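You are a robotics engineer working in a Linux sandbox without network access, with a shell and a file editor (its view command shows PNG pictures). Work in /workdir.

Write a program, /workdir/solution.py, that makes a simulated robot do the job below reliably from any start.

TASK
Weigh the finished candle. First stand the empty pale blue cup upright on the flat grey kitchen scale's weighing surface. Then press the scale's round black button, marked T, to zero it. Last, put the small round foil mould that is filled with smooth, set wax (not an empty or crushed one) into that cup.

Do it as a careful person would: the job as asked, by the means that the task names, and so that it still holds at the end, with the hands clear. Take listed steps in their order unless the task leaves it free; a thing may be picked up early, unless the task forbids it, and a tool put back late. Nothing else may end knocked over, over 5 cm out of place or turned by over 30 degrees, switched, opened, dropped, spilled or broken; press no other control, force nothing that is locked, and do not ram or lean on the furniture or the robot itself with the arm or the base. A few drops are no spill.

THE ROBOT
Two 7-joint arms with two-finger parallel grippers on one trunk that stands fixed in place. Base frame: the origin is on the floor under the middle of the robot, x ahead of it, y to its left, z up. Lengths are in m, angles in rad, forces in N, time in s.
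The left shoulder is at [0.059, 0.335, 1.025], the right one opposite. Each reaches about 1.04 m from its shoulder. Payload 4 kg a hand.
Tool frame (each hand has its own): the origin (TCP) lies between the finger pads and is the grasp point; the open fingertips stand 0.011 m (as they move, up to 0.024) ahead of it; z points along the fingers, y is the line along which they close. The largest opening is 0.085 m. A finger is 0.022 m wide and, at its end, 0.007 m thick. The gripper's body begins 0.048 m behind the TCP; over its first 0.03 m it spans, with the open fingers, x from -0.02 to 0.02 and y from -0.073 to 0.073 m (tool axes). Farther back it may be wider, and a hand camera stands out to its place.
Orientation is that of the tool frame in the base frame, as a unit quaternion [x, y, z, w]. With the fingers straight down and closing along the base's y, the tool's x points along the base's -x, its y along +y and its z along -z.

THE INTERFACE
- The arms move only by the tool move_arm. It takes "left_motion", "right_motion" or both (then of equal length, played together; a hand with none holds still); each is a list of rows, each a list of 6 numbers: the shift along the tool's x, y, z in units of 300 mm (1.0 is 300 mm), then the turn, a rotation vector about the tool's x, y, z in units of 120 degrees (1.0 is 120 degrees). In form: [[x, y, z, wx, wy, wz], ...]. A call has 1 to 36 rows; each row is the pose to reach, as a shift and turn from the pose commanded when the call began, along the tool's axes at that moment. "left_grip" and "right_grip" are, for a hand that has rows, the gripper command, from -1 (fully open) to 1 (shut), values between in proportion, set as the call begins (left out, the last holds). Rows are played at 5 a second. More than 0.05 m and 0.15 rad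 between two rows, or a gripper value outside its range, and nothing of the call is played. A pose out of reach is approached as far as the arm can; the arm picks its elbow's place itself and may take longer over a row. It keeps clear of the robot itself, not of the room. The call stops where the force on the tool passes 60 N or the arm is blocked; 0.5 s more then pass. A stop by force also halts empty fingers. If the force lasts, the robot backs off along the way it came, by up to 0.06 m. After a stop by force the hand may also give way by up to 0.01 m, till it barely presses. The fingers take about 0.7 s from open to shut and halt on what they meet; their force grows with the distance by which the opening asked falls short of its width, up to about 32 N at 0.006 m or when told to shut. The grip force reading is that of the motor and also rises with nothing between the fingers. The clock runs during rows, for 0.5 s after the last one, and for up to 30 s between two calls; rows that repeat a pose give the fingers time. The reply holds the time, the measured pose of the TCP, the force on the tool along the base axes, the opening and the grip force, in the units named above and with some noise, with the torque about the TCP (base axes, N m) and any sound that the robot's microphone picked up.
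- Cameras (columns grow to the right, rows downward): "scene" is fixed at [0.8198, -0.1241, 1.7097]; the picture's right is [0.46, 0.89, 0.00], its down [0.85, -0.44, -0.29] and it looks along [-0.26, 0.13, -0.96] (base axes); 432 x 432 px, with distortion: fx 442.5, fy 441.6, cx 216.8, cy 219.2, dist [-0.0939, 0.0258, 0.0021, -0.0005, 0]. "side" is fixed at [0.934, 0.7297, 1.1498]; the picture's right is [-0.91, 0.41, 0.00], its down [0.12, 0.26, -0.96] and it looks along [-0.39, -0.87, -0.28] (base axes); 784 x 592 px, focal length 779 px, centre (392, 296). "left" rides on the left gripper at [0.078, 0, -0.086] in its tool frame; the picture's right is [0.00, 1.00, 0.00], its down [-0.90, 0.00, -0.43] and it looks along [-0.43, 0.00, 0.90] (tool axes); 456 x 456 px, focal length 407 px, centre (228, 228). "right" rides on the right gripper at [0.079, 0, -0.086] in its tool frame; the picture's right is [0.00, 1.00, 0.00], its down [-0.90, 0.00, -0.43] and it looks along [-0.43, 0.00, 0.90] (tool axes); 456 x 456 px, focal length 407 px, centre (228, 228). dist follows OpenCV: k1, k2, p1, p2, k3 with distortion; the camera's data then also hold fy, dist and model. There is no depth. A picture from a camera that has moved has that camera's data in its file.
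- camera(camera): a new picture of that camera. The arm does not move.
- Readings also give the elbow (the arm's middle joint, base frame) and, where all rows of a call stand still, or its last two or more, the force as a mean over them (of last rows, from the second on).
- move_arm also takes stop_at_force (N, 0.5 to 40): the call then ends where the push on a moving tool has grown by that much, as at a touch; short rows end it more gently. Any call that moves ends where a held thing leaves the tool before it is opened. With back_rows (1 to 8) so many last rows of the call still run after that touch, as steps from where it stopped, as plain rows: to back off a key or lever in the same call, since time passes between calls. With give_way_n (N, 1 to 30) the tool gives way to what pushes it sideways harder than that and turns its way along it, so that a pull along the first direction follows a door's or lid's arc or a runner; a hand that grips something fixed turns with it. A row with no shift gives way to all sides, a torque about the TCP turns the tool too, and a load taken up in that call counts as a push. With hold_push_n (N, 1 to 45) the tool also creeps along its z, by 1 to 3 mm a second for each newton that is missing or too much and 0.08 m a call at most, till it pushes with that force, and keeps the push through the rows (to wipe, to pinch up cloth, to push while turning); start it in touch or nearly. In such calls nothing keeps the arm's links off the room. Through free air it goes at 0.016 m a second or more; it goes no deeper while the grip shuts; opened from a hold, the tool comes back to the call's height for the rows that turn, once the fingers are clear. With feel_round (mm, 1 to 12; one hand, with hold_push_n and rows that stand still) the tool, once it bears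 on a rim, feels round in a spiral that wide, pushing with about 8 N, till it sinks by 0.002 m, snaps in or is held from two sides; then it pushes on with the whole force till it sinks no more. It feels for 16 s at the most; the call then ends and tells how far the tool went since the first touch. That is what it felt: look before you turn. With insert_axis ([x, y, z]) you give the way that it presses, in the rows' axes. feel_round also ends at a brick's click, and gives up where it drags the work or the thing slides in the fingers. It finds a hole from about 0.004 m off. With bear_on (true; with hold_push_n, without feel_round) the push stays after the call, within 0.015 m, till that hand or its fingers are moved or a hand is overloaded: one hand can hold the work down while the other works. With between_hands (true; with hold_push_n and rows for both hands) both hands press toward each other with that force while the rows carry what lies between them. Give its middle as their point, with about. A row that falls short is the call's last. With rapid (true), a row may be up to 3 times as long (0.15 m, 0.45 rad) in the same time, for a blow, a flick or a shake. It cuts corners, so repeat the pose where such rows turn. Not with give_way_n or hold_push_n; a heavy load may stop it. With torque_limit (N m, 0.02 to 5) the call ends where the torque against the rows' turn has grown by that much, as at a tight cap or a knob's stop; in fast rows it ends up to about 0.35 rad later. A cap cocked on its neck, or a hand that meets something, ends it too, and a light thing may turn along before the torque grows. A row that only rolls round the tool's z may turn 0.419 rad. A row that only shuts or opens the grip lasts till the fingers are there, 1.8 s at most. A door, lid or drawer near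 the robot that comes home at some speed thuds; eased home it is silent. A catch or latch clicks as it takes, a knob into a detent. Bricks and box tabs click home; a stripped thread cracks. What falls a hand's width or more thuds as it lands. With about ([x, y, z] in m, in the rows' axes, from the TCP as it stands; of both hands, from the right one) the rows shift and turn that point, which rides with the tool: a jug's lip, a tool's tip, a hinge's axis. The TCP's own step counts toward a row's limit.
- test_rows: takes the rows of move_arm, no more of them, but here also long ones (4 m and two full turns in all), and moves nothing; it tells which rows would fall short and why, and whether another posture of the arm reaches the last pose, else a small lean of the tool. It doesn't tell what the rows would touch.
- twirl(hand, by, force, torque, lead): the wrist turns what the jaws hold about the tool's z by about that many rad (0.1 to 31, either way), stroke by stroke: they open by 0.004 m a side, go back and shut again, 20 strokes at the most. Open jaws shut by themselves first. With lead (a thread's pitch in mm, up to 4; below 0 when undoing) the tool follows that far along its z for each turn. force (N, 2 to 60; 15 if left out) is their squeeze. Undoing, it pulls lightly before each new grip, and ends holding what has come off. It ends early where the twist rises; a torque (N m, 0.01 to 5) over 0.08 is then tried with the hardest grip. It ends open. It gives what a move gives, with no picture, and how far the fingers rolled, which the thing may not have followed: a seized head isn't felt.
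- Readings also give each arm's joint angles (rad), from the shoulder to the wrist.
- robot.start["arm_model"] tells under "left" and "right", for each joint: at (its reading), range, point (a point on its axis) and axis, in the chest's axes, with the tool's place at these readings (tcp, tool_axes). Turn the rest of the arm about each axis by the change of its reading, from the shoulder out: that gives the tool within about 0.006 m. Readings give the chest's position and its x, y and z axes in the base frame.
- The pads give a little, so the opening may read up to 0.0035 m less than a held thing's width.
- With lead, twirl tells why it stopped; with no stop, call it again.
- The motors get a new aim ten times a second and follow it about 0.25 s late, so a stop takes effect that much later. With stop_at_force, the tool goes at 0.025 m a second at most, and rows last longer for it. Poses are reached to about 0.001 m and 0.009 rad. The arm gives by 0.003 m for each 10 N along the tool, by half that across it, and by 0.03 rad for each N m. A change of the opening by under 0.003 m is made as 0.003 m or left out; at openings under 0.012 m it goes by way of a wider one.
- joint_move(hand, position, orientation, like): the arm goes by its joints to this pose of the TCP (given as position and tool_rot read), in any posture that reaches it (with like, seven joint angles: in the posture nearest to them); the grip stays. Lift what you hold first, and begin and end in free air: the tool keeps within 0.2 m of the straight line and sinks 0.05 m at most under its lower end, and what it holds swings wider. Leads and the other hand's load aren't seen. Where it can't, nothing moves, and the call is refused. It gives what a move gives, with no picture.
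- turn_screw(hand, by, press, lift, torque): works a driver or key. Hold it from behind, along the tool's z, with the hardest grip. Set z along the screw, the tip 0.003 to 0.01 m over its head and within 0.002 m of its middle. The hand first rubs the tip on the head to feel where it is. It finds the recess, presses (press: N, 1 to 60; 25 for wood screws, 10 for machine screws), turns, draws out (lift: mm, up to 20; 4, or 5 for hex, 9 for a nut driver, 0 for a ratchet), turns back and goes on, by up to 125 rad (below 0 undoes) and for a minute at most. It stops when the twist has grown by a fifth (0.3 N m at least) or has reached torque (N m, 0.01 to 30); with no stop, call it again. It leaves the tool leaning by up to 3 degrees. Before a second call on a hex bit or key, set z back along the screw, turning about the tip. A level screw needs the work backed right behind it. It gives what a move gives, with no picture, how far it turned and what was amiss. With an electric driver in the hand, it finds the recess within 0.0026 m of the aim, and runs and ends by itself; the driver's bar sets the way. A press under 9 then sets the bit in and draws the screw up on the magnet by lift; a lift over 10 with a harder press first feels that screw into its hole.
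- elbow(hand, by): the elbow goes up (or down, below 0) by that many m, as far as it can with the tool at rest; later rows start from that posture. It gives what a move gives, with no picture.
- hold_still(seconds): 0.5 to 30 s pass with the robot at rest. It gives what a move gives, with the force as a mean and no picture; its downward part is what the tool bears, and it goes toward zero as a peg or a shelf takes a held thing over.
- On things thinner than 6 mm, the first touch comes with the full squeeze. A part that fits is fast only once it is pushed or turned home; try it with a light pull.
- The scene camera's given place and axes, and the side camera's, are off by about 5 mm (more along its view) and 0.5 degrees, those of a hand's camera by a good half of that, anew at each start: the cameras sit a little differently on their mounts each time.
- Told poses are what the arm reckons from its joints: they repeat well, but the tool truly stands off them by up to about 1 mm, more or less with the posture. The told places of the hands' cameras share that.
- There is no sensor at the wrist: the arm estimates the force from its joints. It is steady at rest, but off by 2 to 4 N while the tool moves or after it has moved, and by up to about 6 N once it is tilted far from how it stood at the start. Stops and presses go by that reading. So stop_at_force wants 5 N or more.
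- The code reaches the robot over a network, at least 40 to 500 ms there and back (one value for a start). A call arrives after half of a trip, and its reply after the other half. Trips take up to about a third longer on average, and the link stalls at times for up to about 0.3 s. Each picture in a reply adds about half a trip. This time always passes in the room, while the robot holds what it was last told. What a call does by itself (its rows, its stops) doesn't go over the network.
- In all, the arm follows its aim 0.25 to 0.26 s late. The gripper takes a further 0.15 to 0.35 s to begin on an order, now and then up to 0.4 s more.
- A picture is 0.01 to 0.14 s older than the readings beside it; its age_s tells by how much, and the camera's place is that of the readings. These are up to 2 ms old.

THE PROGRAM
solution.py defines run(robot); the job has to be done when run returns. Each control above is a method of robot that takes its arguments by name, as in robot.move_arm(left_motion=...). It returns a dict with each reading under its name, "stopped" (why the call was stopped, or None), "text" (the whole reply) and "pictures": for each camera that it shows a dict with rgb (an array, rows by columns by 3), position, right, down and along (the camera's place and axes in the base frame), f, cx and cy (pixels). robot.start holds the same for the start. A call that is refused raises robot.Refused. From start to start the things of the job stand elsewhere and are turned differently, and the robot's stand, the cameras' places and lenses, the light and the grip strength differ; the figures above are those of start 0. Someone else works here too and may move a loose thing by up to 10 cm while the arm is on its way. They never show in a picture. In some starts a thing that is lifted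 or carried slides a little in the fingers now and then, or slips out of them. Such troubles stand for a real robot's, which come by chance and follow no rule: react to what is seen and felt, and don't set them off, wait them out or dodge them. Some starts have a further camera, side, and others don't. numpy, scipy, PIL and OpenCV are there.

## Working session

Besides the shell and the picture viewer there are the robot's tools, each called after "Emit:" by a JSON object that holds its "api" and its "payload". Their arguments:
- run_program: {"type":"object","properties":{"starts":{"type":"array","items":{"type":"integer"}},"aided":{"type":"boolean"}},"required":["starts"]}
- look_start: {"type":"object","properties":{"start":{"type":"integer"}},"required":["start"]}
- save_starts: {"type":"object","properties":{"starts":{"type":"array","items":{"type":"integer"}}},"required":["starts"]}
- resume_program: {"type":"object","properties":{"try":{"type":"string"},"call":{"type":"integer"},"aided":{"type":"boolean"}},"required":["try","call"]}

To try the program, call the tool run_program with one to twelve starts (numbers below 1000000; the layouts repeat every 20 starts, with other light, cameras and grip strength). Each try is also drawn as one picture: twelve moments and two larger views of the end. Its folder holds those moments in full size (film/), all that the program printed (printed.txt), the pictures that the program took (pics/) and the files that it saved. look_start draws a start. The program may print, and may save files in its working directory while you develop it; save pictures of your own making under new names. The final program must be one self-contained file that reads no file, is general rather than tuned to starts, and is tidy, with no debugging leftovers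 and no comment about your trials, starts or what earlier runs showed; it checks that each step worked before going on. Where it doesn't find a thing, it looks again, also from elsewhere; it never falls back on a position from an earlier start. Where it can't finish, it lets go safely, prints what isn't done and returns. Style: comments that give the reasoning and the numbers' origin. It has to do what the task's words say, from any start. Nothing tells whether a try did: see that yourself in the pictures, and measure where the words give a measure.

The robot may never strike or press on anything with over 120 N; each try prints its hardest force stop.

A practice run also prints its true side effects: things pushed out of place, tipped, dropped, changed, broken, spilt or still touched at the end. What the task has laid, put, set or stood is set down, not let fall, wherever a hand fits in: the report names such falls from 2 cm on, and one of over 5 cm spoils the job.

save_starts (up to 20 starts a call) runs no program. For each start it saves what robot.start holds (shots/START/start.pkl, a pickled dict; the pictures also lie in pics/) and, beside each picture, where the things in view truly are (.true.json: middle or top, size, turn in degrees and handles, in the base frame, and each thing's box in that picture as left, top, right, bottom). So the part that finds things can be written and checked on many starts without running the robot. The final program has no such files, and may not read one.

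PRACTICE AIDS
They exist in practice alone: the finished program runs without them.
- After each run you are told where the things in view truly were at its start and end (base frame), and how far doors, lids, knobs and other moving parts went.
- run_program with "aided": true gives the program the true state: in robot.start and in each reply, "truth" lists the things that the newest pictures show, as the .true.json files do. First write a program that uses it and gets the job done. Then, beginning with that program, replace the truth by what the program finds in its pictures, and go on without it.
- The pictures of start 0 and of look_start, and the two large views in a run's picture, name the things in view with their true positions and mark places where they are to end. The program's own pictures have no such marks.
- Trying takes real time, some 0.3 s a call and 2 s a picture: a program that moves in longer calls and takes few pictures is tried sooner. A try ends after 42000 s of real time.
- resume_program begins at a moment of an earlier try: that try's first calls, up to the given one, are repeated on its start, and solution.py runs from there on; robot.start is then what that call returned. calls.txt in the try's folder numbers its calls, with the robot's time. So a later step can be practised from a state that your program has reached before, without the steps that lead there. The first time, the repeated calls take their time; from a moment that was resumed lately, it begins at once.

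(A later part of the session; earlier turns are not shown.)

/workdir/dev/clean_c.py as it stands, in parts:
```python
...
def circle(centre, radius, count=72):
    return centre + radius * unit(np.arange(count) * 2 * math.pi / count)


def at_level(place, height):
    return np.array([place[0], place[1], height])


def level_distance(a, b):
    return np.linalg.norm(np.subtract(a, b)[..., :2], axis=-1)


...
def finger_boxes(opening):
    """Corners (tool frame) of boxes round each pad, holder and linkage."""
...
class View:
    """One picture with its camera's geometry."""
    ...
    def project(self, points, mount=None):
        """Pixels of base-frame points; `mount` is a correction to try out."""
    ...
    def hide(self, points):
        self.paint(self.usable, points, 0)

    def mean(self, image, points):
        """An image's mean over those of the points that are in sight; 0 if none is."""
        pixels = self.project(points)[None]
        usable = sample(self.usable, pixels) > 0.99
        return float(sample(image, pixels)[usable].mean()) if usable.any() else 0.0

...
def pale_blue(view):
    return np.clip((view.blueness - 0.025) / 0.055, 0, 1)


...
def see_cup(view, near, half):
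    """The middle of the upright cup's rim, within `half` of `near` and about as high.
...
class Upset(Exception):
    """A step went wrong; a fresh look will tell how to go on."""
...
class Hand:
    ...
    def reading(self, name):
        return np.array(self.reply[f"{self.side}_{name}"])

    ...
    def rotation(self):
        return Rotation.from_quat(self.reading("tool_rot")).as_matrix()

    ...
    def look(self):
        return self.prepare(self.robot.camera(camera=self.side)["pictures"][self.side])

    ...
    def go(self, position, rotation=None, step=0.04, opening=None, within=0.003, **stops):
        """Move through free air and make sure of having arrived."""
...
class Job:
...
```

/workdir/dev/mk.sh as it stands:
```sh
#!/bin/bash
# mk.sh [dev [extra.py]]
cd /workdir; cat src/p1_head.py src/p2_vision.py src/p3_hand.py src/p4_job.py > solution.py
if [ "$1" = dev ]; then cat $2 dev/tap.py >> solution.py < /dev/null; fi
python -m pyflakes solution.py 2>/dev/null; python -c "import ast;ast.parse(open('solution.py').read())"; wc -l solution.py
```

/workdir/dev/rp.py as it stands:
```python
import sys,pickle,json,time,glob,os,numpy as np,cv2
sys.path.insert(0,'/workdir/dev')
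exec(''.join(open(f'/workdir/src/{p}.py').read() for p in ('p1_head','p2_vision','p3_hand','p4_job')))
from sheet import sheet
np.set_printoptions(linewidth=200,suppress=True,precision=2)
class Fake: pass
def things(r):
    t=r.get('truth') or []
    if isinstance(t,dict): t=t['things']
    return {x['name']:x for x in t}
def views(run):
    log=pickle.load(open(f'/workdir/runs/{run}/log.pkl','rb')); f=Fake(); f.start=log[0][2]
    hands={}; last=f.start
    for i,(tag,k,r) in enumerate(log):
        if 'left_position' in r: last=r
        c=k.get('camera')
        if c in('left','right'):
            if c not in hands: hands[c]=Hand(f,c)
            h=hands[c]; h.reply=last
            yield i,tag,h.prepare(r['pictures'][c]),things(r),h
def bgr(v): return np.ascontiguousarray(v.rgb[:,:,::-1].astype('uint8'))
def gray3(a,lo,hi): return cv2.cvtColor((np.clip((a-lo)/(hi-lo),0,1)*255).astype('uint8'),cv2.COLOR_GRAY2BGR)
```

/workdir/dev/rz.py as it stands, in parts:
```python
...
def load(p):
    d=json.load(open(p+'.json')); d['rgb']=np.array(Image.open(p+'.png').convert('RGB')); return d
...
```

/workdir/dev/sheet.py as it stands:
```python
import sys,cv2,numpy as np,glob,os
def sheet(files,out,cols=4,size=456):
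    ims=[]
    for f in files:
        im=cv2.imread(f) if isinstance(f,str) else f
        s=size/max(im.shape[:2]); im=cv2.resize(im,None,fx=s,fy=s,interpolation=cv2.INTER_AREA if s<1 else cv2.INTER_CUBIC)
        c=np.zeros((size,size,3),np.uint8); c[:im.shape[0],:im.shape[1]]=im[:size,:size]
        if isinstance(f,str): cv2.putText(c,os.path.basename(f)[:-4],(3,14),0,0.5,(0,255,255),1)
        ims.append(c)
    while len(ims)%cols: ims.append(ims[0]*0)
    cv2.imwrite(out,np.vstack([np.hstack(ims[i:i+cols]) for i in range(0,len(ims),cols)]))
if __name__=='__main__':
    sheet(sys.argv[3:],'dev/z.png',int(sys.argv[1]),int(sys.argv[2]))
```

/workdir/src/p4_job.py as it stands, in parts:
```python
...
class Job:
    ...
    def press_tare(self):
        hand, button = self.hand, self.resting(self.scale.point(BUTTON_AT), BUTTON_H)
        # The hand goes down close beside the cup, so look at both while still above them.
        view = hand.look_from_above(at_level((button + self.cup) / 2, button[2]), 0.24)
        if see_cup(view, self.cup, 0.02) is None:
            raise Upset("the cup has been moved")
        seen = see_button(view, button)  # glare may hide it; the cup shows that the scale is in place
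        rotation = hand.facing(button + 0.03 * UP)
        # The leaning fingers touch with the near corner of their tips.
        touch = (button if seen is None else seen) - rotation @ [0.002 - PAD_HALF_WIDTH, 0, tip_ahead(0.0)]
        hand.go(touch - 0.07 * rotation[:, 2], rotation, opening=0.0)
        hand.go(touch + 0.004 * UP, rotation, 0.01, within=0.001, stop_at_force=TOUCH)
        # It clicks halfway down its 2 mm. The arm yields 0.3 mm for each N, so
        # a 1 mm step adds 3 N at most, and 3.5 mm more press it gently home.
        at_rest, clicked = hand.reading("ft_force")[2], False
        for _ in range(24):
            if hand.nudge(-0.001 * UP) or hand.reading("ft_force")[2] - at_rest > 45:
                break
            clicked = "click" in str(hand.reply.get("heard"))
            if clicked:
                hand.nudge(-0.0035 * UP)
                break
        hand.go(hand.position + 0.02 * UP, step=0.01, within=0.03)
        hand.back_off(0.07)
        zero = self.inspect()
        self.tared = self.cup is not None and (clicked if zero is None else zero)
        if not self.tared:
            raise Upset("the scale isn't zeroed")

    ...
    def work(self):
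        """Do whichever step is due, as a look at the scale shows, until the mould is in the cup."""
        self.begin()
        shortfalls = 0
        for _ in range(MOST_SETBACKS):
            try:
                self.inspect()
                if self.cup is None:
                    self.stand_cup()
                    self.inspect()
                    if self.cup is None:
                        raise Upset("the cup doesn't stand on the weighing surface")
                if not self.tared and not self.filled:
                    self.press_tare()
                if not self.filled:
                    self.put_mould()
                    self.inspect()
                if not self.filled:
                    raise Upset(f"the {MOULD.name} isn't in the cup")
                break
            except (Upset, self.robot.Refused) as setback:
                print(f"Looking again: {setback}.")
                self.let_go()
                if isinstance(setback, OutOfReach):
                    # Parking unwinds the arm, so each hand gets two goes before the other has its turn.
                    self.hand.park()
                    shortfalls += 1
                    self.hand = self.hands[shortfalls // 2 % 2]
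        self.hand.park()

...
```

View /workdir/dev/z.png

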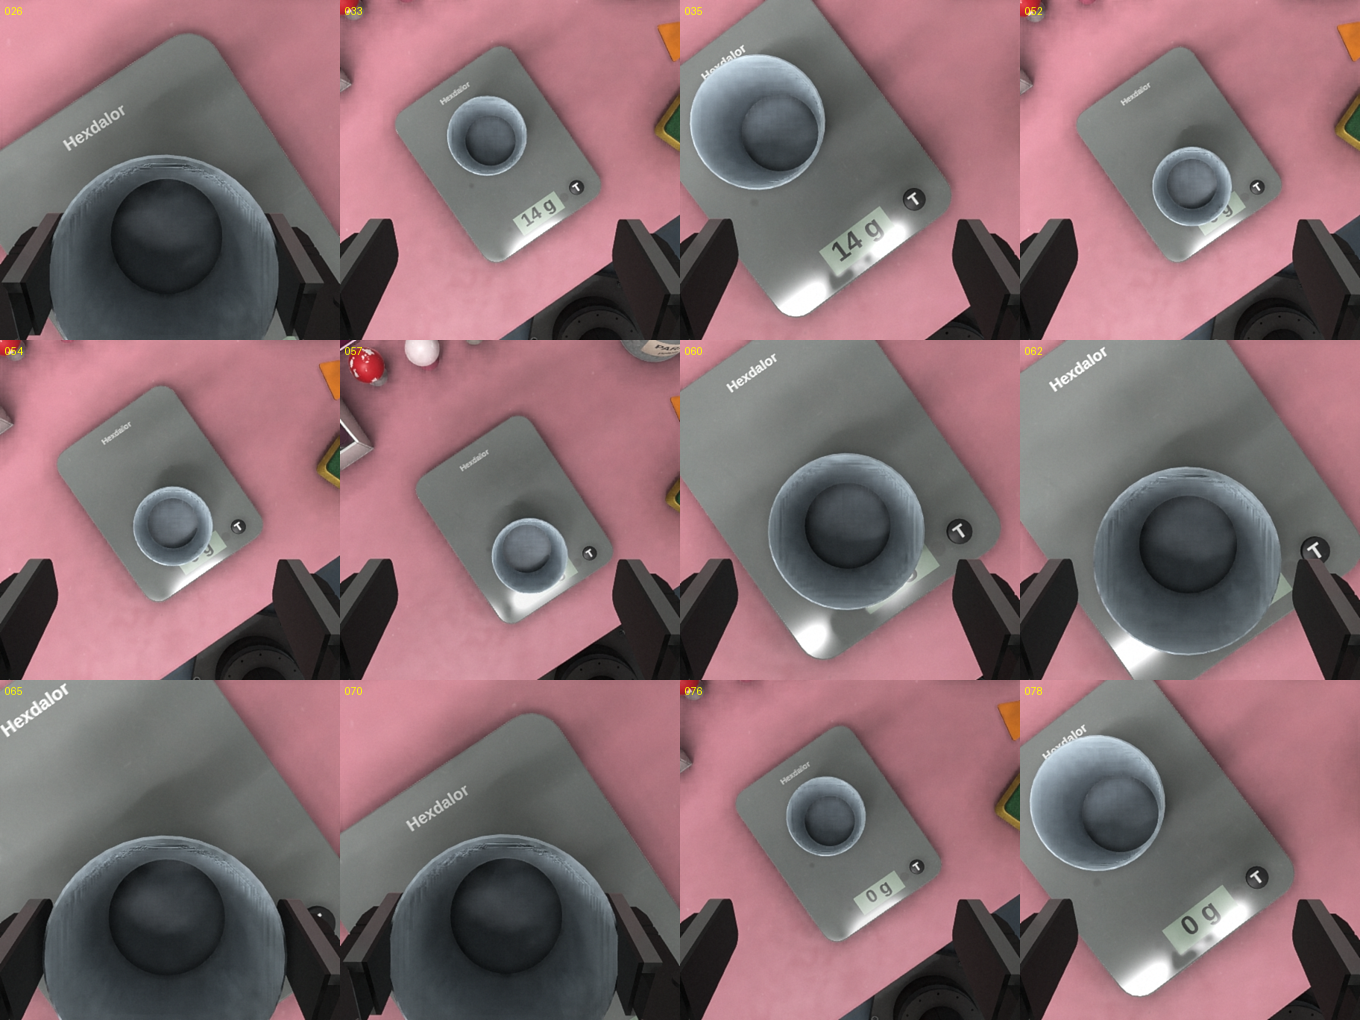

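```bash
cd /workdir && ls runs/040_start3009/film; cat > dev/x_watch.py <<'E'
_press = Job.press_tare
def press_tare(self):
    play = self.hand.play
    def watched(*a, **k):
        r = play(*a, **k)
        t = self.robot.camera(camera="scene").get("truth"); t = t['things'] if isinstance(t, dict) else t
        print('watch', self.hand.reply['clock'], self.hand.position, self.hand.reading('ft_force'), [x['centre'] for x in t if x['name'] == 'weighing cup'])
        return r
    self.hand.play = watched
    try: _press(self)
    finally: raise SystemError("end of harness")
Job.press_tare = press_tare
E
dev/mk.sh dev dev/x_watch.py
```

```text
00_0s.png
01_26s.png
02_38s.png
03_58s.png
04_69s.png
05_85s.png
06_96s.png
07_115s.png
08_132s.png
09_157s.png
10_176s.png
11_204s.png
1147 solution.py
```

View /workdir/runs/040_start3009/film.png

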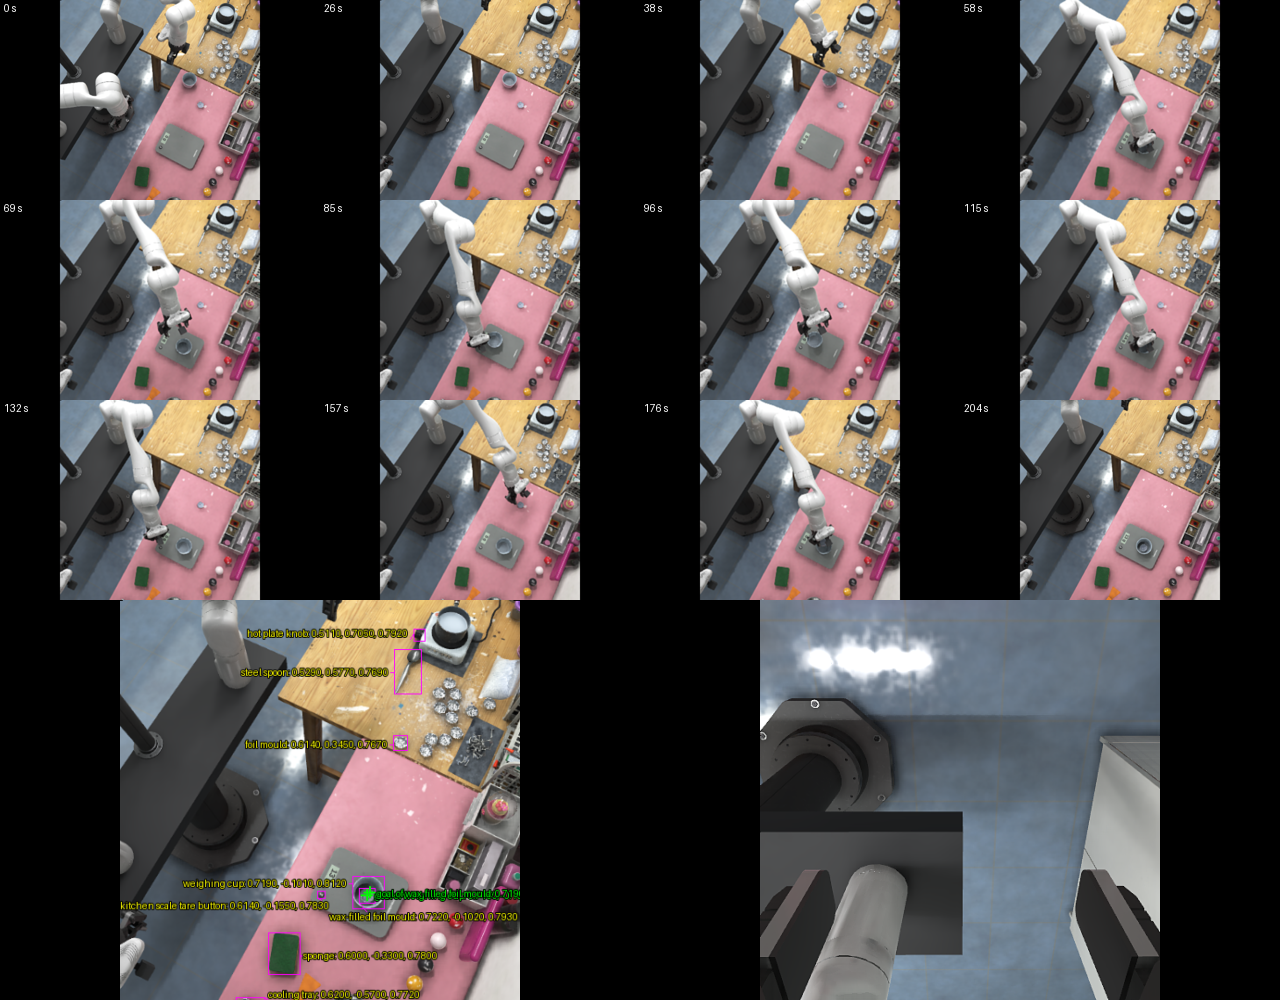

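Emit:
{"api": "run_program", "payload": {"starts": [3009], "aided": true}}

```text
start 3009: the program ran to its end; ended at 101 s after 50 calls; force stops 0; side effects: none; picture: runs/041_start3009/film.png
truly, at the start (base frame, m): weighing cup middle [0.584, 0.249, 0.794], turned 178.0 degrees; kitchen scale pan top [0.718, -0.1, 0.782], turned -90.0 degrees; kitchen scale tare button middle [0.614, -0.155, 0.783], slid to -0.0 (shut 0.0, open 0.002); wax-filled foil mould middle [0.702, 0.156, 0.771], turned -150.0 degrees; foil mould middle [0.614, 0.345, 0.767], turned 58.0 degrees; foil mould middle [0.691, 0.355, 0.767], turned -81.0 degrees; foil mould middle [0.689, 0.397, 0.767], turned -119.0 degrees; sponge middle [0.6, -0.33, 0.78]; foil mould middle [0.727, 0.414, 0.767], turned 138.0 degrees; kitchen scale middle [0.7, -0.1, 0.773], turned -90.0 degrees; foil mould middle [0.672, 0.505, 0.767], turned -69.0 degrees; tabbed wick middle [0.8, 0.38, 0.765], turned 155.0 degrees; foil mould middle [0.748, 0.45, 0.767], turned 19.0 degrees; foil mould middle [0.716, 0.491, 0.767], turned 56.0 degrees; flower snow globe middle [0.918, 0.228, 0.914], turned -90.0 degrees; tabbed wick middle [0.814, 0.378, 0.767], turned -8.0 degrees
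truly, at the end (base frame, m): weighing cup middle [0.718, -0.102, 0.812], turned 154.0 degrees; kitchen scale pan top [0.718, -0.1, 0.782], turned -90.0 degrees; kitchen scale tare button middle [0.614, -0.155, 0.783], slid to -0.0 (shut 0.0, open 0.002); wax-filled foil mould middle [0.702, 0.156, 0.771], turned -150.0 degrees; kitchen scale middle [0.7, -0.1, 0.773], turned -90.0 degrees; sponge middle [0.6, -0.33, 0.78]; pink lip balm pot middle [0.913, 0.025, 0.786], turned -90.0 degrees; pink toadstool figurine middle [0.935, -0.122, 0.787], turned -50.0 degrees; black toadstool figurine middle [0.93, -0.19, 0.787], turned -10.0 degrees; small ink pad middle [0.912, 0.055, 0.777], turned -90.0 degrees; red toadstool figurine middle [0.955, -0.055, 0.787], turned -90.0 degrees; yellow toadstool figurine middle [0.925, -0.245, 0.787], turned 30.0 degrees; dark tonic bottle cap middle [1.045, -0.03, 0.935], turned -70.0 degrees; paper clip box middle [0.912, 0.094, 0.778], turned -90.0 degrees; black hair oil bottle cap middle [1.045, 0.008, 0.945], turned -98.0 degrees; clear card case middle [0.962, 0.096, 0.819], turned -90.0 degrees
truly, parts that move: kitchen scale tare button slides from 0 (shut) to 2 (open) mm: -0 at the start, -0 to 2 on the way, -0 at the end; hot plate knob turns from 0 (shut) to 240 (open) degrees: 0 at the start, 0 to 0 on the way, 0 at the end
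watch 71.8 [ 0.6397 -0.1091  0.9133] [ 0.3 -0.5  1.7] [[0.718, -0.102, 0.812]]
watch 75.0 [ 0.5909 -0.1337  0.8739] [-0.6 -1.7  2.2] [[0.718, -0.102, 0.812]]
watch 80.1 [ 0.6134 -0.1543  0.8137] [-2.3 -0.5  2.1] [[0.718, -0.102, 0.812]]
watch 81.8 [ 0.6133 -0.1542  0.8129] [-1.8 -1.4  2. ] [[0.718, -0.102, 0.812]]
watch 83.5 [ 0.6136 -0.1542  0.8117] [-1.1 -1.2  2.1] [[0.718, -0.102, 0.812]]
watch 85.2 [ 0.6136 -0.1544  0.8108] [-0.3 -1.1  3. ] [[0.718, -0.102, 0.812]]
watch 87.0 [ 0.6136 -0.1544  0.8104] [-0.5 -1.   3.7] [[0.718, -0.102, 0.812]]
watch 88.7 [ 0.6136 -0.1543  0.8098] [-0.3 -1.2  4.2] [[0.718, -0.102, 0.812]]
watch 90.5 [ 0.6135 -0.1543  0.8087] [-1.4  0.2  7.3] [[0.718, -0.102, 0.812]]
watch 93.2 [ 0.6136 -0.1542  0.8251] [ 1.5 -2.9 -0.9] [[0.718, -0.102, 0.812]]
watch 96.3 [ 0.5912 -0.1345  0.8882] [ 2.7 -0.6  0.8] [[0.718, -0.102, 0.812]]
watch 99.7 [ 0.6544 -0.0828  1.0401] [-1.3 -0.4 -0.7] [[0.718, -0.102, 0.812]]
Traceback (most recent call last):
  File "solution.py", line 1144, in run
  File "solution.py", line 1088, in run
  File "solution.py", line 1062, in work
  File "solution.py", line 1102, in press_tare
SystemError: end of harness
```

```bash
cd /workdir && cat > solution.py <<'E'
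def run(robot):
    s = robot.start
    t = robot.camera(camera="scene").get("truth"); t = t['things'] if isinstance(t, dict) else t
    print(s.get('clock'), s.get('left_position'), s.get('left_ft_force'), s.get('left_opening'), [(x['centre'], x['tilt']) for x in t if x['name'] == 'weighing cup'])
E
```

```text
(no output)
```

Emit:
{"api": "resume_program", "payload": {"try": "040_start3009", "call": 27, "aided": true}}

```text
start 3009: the program ran to its end; ended at 75 s after 1 calls; force stops 0; side effects: none; picture: runs/042_start3009/film.png
truly, at the start (base frame, m): weighing cup middle [0.584, 0.249, 0.794], turned 178.0 degrees; kitchen scale pan top [0.718, -0.1, 0.782], turned -90.0 degrees; kitchen scale tare button middle [0.614, -0.155, 0.783], slid to -0.0 (shut 0.0, open 0.002); wax-filled foil mould middle [0.702, 0.156, 0.771], turned -150.0 degrees; foil mould middle [0.614, 0.345, 0.767], turned 58.0 degrees; foil mould middle [0.691, 0.355, 0.767], turned -81.0 degrees; foil mould middle [0.689, 0.397, 0.767], turned -119.0 degrees; sponge middle [0.6, -0.33, 0.78]; foil mould middle [0.727, 0.414, 0.767], turned 138.0 degrees; kitchen scale middle [0.7, -0.1, 0.773], turned -90.0 degrees; foil mould middle [0.672, 0.505, 0.767], turned -69.0 degrees; tabbed wick middle [0.8, 0.38, 0.765], turned 155.0 degrees; foil mould middle [0.748, 0.45, 0.767], turned 19.0 degrees; foil mould middle [0.716, 0.491, 0.767], turned 56.0 degrees; flower snow globe middle [0.918, 0.228, 0.914], turned -90.0 degrees; tabbed wick middle [0.814, 0.378, 0.767], turned -8.0 degrees
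truly, at the end (base frame, m): weighing cup middle [0.652, -0.097, 0.812], turned 153.0 degrees; kitchen scale pan top [0.718, -0.1, 0.782], turned -90.0 degrees; kitchen scale tare button middle [0.614, -0.155, 0.783], slid to -0.0 (shut 0.0, open 0.002); wax-filled foil mould middle [0.702, 0.156, 0.771], turned -150.0 degrees; kitchen scale middle [0.7, -0.1, 0.773], turned -90.0 degrees; sponge middle [0.6, -0.33, 0.78]; plastic wax scraper middle [0.685, -0.411, 0.771], turned 80.0 degrees; wax pellet tub middle [0.81, -0.39, 0.802], turned -90.0 degrees; black toadstool figurine middle [0.93, -0.19, 0.787], turned -10.0 degrees; pink toadstool figurine middle [0.935, -0.122, 0.787], turned -50.0 degrees; yellow toadstool figurine middle [0.925, -0.245, 0.787], turned 30.0 degrees; pink lip balm pot middle [0.913, 0.025, 0.786], turned -90.0 degrees; red toadstool figurine middle [0.955, -0.055, 0.787], turned -90.0 degrees; small ink pad middle [0.912, 0.055, 0.777], turned -90.0 degrees; paper clip box middle [0.912, 0.094, 0.778], turned -90.0 degrees; matchbox middle [0.91, 0.144, 0.777], turned -90.0 degrees
truly, parts that move: kitchen scale tare button slides from 0 (shut) to 2 (open) mm: -0 at the start, -0 to -0 on the way, -0 at the end; hot plate knob turns from 0 (shut) to 240 (open) degrees: 0 at the start, 0 to 0 on the way, 0 at the end
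74.4 [0.5908, -0.1332, 0.8732] [1.9, 1.2, 3.1] 0.0 [([0.652, -0.097, 0.812], 0)]
```

```bash
cd /workdir && cat > dev/x_hover.py <<'E'
def run(robot):
    import pickle
    r = robot.camera(camera="left")
    pickle.dump((robot.start, r), open('hover.pkl', 'wb'))
E
cat dev/x_hover.py > solution.py
```

```text
(no output)
```

Emit:
{"api": "resume_program", "payload": {"try": "040_start3009", "call": 27, "aided": true}}

```text
start 3009: the program ran to its end; ended at 75 s after 1 calls; force stops 0; side effects: none; picture: runs/043_start3009/film.png
truly, at the start (base frame, m): weighing cup middle [0.584, 0.249, 0.794], turned 178.0 degrees; kitchen scale pan top [0.718, -0.1, 0.782], turned -90.0 degrees; kitchen scale tare button middle [0.614, -0.155, 0.783], slid to -0.0 (shut 0.0, open 0.002); wax-filled foil mould middle [0.702, 0.156, 0.771], turned -150.0 degrees; foil mould middle [0.614, 0.345, 0.767], turned 58.0 degrees; foil mould middle [0.691, 0.355, 0.767], turned -81.0 degrees; foil mould middle [0.689, 0.397, 0.767], turned -119.0 degrees; sponge middle [0.6, -0.33, 0.78]; foil mould middle [0.727, 0.414, 0.767], turned 138.0 degrees; kitchen scale middle [0.7, -0.1, 0.773], turned -90.0 degrees; foil mould middle [0.672, 0.505, 0.767], turned -69.0 degrees; tabbed wick middle [0.8, 0.38, 0.765], turned 155.0 degrees; foil mould middle [0.748, 0.45, 0.767], turned 19.0 degrees; foil mould middle [0.716, 0.491, 0.767], turned 56.0 degrees; flower snow globe middle [0.918, 0.228, 0.914], turned -90.0 degrees; tabbed wick middle [0.814, 0.378, 0.767], turned -8.0 degrees
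truly, at the end (base frame, m): weighing cup middle [0.652, -0.097, 0.812], turned 153.0 degrees; kitchen scale pan top [0.718, -0.1, 0.782], turned -90.0 degrees; kitchen scale tare button middle [0.614, -0.155, 0.783], slid to -0.0 (shut 0.0, open 0.002); wax-filled foil mould middle [0.702, 0.156, 0.771], turned -150.0 degrees; kitchen scale middle [0.7, -0.1, 0.773], turned -90.0 degrees; sponge middle [0.6, -0.33, 0.78]; plastic wax scraper middle [0.685, -0.411, 0.771], turned 80.0 degrees; wax pellet tub middle [0.81, -0.39, 0.802], turned -90.0 degrees; black toadstool figurine middle [0.93, -0.19, 0.787], turned -10.0 degrees; pink toadstool figurine middle [0.935, -0.122, 0.787], turned -50.0 degrees; yellow toadstool figurine middle [0.925, -0.245, 0.787], turned 30.0 degrees; pink lip balm pot middle [0.913, 0.025, 0.786], turned -90.0 degrees; red toadstool figurine middle [0.955, -0.055, 0.787], turned -90.0 degrees; small ink pad middle [0.912, 0.055, 0.777], turned -90.0 degrees; paper clip box middle [0.912, 0.094, 0.778], turned -90.0 degrees; matchbox middle [0.91, 0.144, 0.777], turned -90.0 degrees
truly, parts that move: kitchen scale tare button slides from 0 (shut) to 2 (open) mm: -0 at the start, -0 to -0 on the way, -0 at the end
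```

Emit:
{"api": "resume_program", "payload": {"try": "040_start3009", "call": 61, "aided": true}}

```text
start 3009: the program ran to its end; ended at 133 s after 1 calls; force stops 0; side effects: none; picture: runs/044_start3009/film.png
truly, at the start (base frame, m): weighing cup middle [0.584, 0.249, 0.794], turned 178.0 degrees; kitchen scale pan top [0.718, -0.1, 0.782], turned -90.0 degrees; kitchen scale tare button middle [0.614, -0.155, 0.783], slid to -0.0 (shut 0.0, open 0.002); wax-filled foil mould middle [0.702, 0.156, 0.771], turned -150.0 degrees; foil mould middle [0.614, 0.345, 0.767], turned 58.0 degrees; foil mould middle [0.691, 0.355, 0.767], turned -81.0 degrees; foil mould middle [0.689, 0.397, 0.767], turned -119.0 degrees; sponge middle [0.6, -0.33, 0.78]; foil mould middle [0.727, 0.414, 0.767], turned 138.0 degrees; kitchen scale middle [0.7, -0.1, 0.773], turned -90.0 degrees; foil mould middle [0.672, 0.505, 0.767], turned -69.0 degrees; tabbed wick middle [0.8, 0.38, 0.765], turned 155.0 degrees; foil mould middle [0.748, 0.45, 0.767], turned 19.0 degrees; foil mould middle [0.716, 0.491, 0.767], turned 56.0 degrees; flower snow globe middle [0.918, 0.228, 0.914], turned -90.0 degrees; tabbed wick middle [0.814, 0.378, 0.767], turned -8.0 degrees
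truly, at the end (base frame, m): weighing cup middle [0.719, -0.101, 0.812], turned 158.0 degrees; kitchen scale pan top [0.718, -0.1, 0.782], turned -90.0 degrees; kitchen scale tare button middle [0.614, -0.155, 0.783], slid to -0.0 (shut 0.0, open 0.002); wax-filled foil mould middle [0.702, 0.156, 0.771], turned -150.0 degrees; kitchen scale middle [0.7, -0.1, 0.773], turned -90.0 degrees; sponge middle [0.6, -0.33, 0.78]; plastic wax scraper middle [0.685, -0.411, 0.771], turned 80.0 degrees; wax pellet tub middle [0.81, -0.39, 0.802], turned -90.0 degrees; black toadstool figurine middle [0.93, -0.19, 0.787], turned -10.0 degrees; pink toadstool figurine middle [0.935, -0.122, 0.787], turned -50.0 degrees; yellow toadstool figurine middle [0.925, -0.245, 0.787], turned 30.0 degrees; pink lip balm pot middle [0.913, 0.025, 0.786], turned -90.0 degrees; red toadstool figurine middle [0.955, -0.055, 0.787], turned -90.0 degrees; small ink pad middle [0.912, 0.055, 0.777], turned -90.0 degrees; paper clip box middle [0.912, 0.094, 0.778], turned -90.0 degrees; matchbox middle [0.91, 0.144, 0.777], turned -90.0 degrees
truly, parts that move: kitchen scale tare button slides from 0 (shut) to 2 (open) mm: -0 at the start, -0 to 2 on the way, -0 at the end
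```

```bash
cd /workdir && cp dev/clean_c.py solution.py && cat > dev/hv.py <<'E'
exec(open('/workdir/dev/rp.py').read())
ims=[]
for run in ('043_start3009','044_start3009'):
    s,r=pickle.load(open(f'/workdir/runs/{run}/hover.pkl','rb'))
    v=View(r['pictures']['left']); P=np.array(s['left_position']); R=Rotation.from_quat(s['left_tool_rot']).as_matrix()
    for box in finger_boxes(0.0): v.hide(P+box@R.T)
    b=np.array([0.614,-0.155,0.785]); top=at_level(b,0.842)
    print(run,see_cup(v,top,0.07),[round(v.mean(pale_blue(v),circle(top,q)),3) for q in (0.02,0.03,0.04,0.045,0.05)])
    im=bgr(v)
    for p in v.project(circle(top,0.04)): cv2.circle(im,tuple(p.astype(int)),1,(0,255,0),-1)
    ims.append(np.vstack([im,gray3(pale_blue(v)*v.usable+0.15*(1-v.usable),0,1)]))
cv2.imwrite('/workdir/dev/z.png',np.hstack(ims))
E
python dev/hv.py
```

```text
043_start3009 [ 0.65 -0.1   0.85] [0.0, 0.031, 0.171, 0.211, 0.241]
044_start3009 None [0.0, 0.0, 0.0, 0.0, 0.004]
```

View /workdir/dev/z.png

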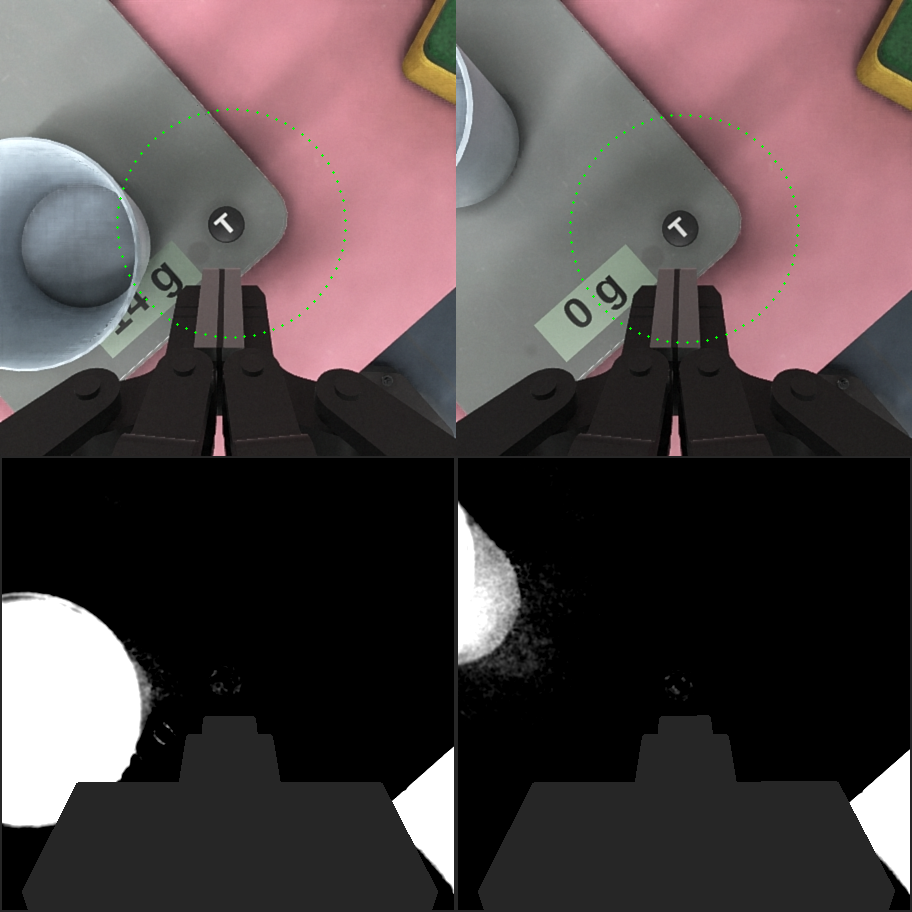

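```bash
cd /workdir && python - <<'E'
p='/workdir/src/p4_job.py'; s=open(p).read()
s=s.replace('''        hand.go(touch - 0.07 * rotation[:, 2], rotation, opening=0.0)
''','''        hand.go(touch - 0.07 * rotation[:, 2], rotation, opening=0.0)
        rim = see_cup(hand.look(), at_level(button, self.cup[2]), 0.07)
        if rim is not None and level_distance(rim, self.cup) > 0.01:
            raise Upset("the cup has been moved into the hand's way")
''')
s=s.replace('''        self.tared = self.cup is not None and (clicked if zero is None else zero)
''','''        if self.cup is None:
            raise Upset("the cup has been moved")
        self.tared = clicked if zero is None else zero
''')
open(p,'w').write(s)
E
dev/mk.sh; sed -n '/^    def press_tare/,/^    def put_mould/p' solution.py; cp solution.py dev/clean_d.py
```

```text
1096 solution.py
    def press_tare(self):
        hand, button = self.hand, self.resting(self.scale.point(BUTTON_AT), BUTTON_H)
        # The hand goes down close beside the cup, so look at both while still above them.
        view = hand.look_from_above(at_level((button + self.cup) / 2, button[2]), 0.24)
        if see_cup(view, self.cup, 0.02) is None:
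            raise Upset("the cup has been moved")
        seen = see_button(view, button)  # glare may hide it; the cup shows that the scale is in place
        rotation = hand.facing(button + 0.03 * UP)
        # The leaning fingers touch with the near corner of their tips.
        touch = (button if seen is None else seen) - rotation @ [0.002 - PAD_HALF_WIDTH, 0, tip_ahead(0.0)]
        hand.go(touch - 0.07 * rotation[:, 2], rotation, opening=0.0)
        rim = see_cup(hand.look(), at_level(button, self.cup[2]), 0.07)
        if rim is not None and level_distance(rim, self.cup) > 0.01:
            raise Upset("the cup has been moved into the hand's way")
        hand.go(touch + 0.004 * UP, rotation, 0.01, within=0.001, stop_at_force=TOUCH)
        # It clicks halfway down its 2 mm. The arm yields 0.3 mm for each N, so
        # a 1 mm step adds 3 N at most, and 3.5 mm more press it gently home.
        at_rest, clicked = hand.reading("ft_force")[2], False
        for _ in range(24):
            if hand.nudge(-0.001 * UP) or hand.reading("ft_force")[2] - at_rest > 45:
                break
            clicked = "click" in str(hand.reply.get("heard"))
            if clicked:
                hand.nudge(-0.0035 * UP)
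                break
        hand.go(hand.position + 0.02 * UP, step=0.01, within=0.03)
        hand.back_off(0.07)
        zero = self.inspect()
        if self.cup is None:
            raise Upset("the cup has been moved")
        self.tared = clicked if zero is None else zero
        if not self.tared:
            raise Upset("the scale isn't zeroed")

    def put_mould(self):
```

Emit:
{"api": "run_program", "payload": {"starts": [3009], "aided": true}}

```text
start 3009: the program ran to its end; ended at 145 s after 63 calls; force stops 0; side effects: none; picture: runs/045_start3009/film.png
truly, at the start (base frame, m): weighing cup middle [0.584, 0.249, 0.794], turned 178.0 degrees; kitchen scale pan top [0.718, -0.1, 0.782], turned -90.0 degrees; kitchen scale tare button middle [0.614, -0.155, 0.783], slid to -0.0 (shut 0.0, open 0.002); wax-filled foil mould middle [0.702, 0.156, 0.771], turned -150.0 degrees; foil mould middle [0.614, 0.345, 0.767], turned 58.0 degrees; foil mould middle [0.691, 0.355, 0.767], turned -81.0 degrees; foil mould middle [0.689, 0.397, 0.767], turned -119.0 degrees; sponge middle [0.6, -0.33, 0.78]; foil mould middle [0.727, 0.414, 0.767], turned 138.0 degrees; kitchen scale middle [0.7, -0.1, 0.773], turned -90.0 degrees; foil mould middle [0.672, 0.505, 0.767], turned -69.0 degrees; tabbed wick middle [0.8, 0.38, 0.765], turned 155.0 degrees; foil mould middle [0.748, 0.45, 0.767], turned 19.0 degrees; foil mould middle [0.716, 0.491, 0.767], turned 56.0 degrees; flower snow globe middle [0.918, 0.228, 0.914], turned -90.0 degrees; tabbed wick middle [0.814, 0.378, 0.767], turned -8.0 degrees
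truly, at the end (base frame, m): weighing cup middle [0.721, -0.101, 0.812], turned 155.0 degrees; kitchen scale pan top [0.718, -0.1, 0.782], turned -90.0 degrees; kitchen scale tare button middle [0.614, -0.155, 0.783], slid to -0.0 (shut 0.0, open 0.002); wax-filled foil mould middle [0.724, -0.102, 0.793], turned -168.0 degrees; steel spoon middle [0.529, 0.577, 0.769], turned -89.0 degrees; sponge middle [0.6, -0.33, 0.78]; hot plate knob middle [0.511, 0.705, 0.792], turned to 0.0 degrees (shut 0.0, open 240.0); foil mould middle [0.614, 0.345, 0.767], turned 58.0 degrees; cooling tray middle [0.62, -0.57, 0.772], turned -94.0 degrees
truly, parts that move: kitchen scale tare button slides from 0 (shut) to 2 (open) mm: -0 at the start, -0 to 2 on the way, -0 at the end; hot plate knob turns from 0 (shut) to 240 (open) degrees: 0 at the start, 0 to 0 on the way, 0 at the end; upper organiser drawer slides from 0 (shut) to 85 (open) mm: 0 at the start, 0 to 0 on the way, 0 at the end; lower organiser drawer slides from 0 (shut) to 85 (open) mm: 0 at the start, 0 to 0 on the way, 0 at the end
Done.
```

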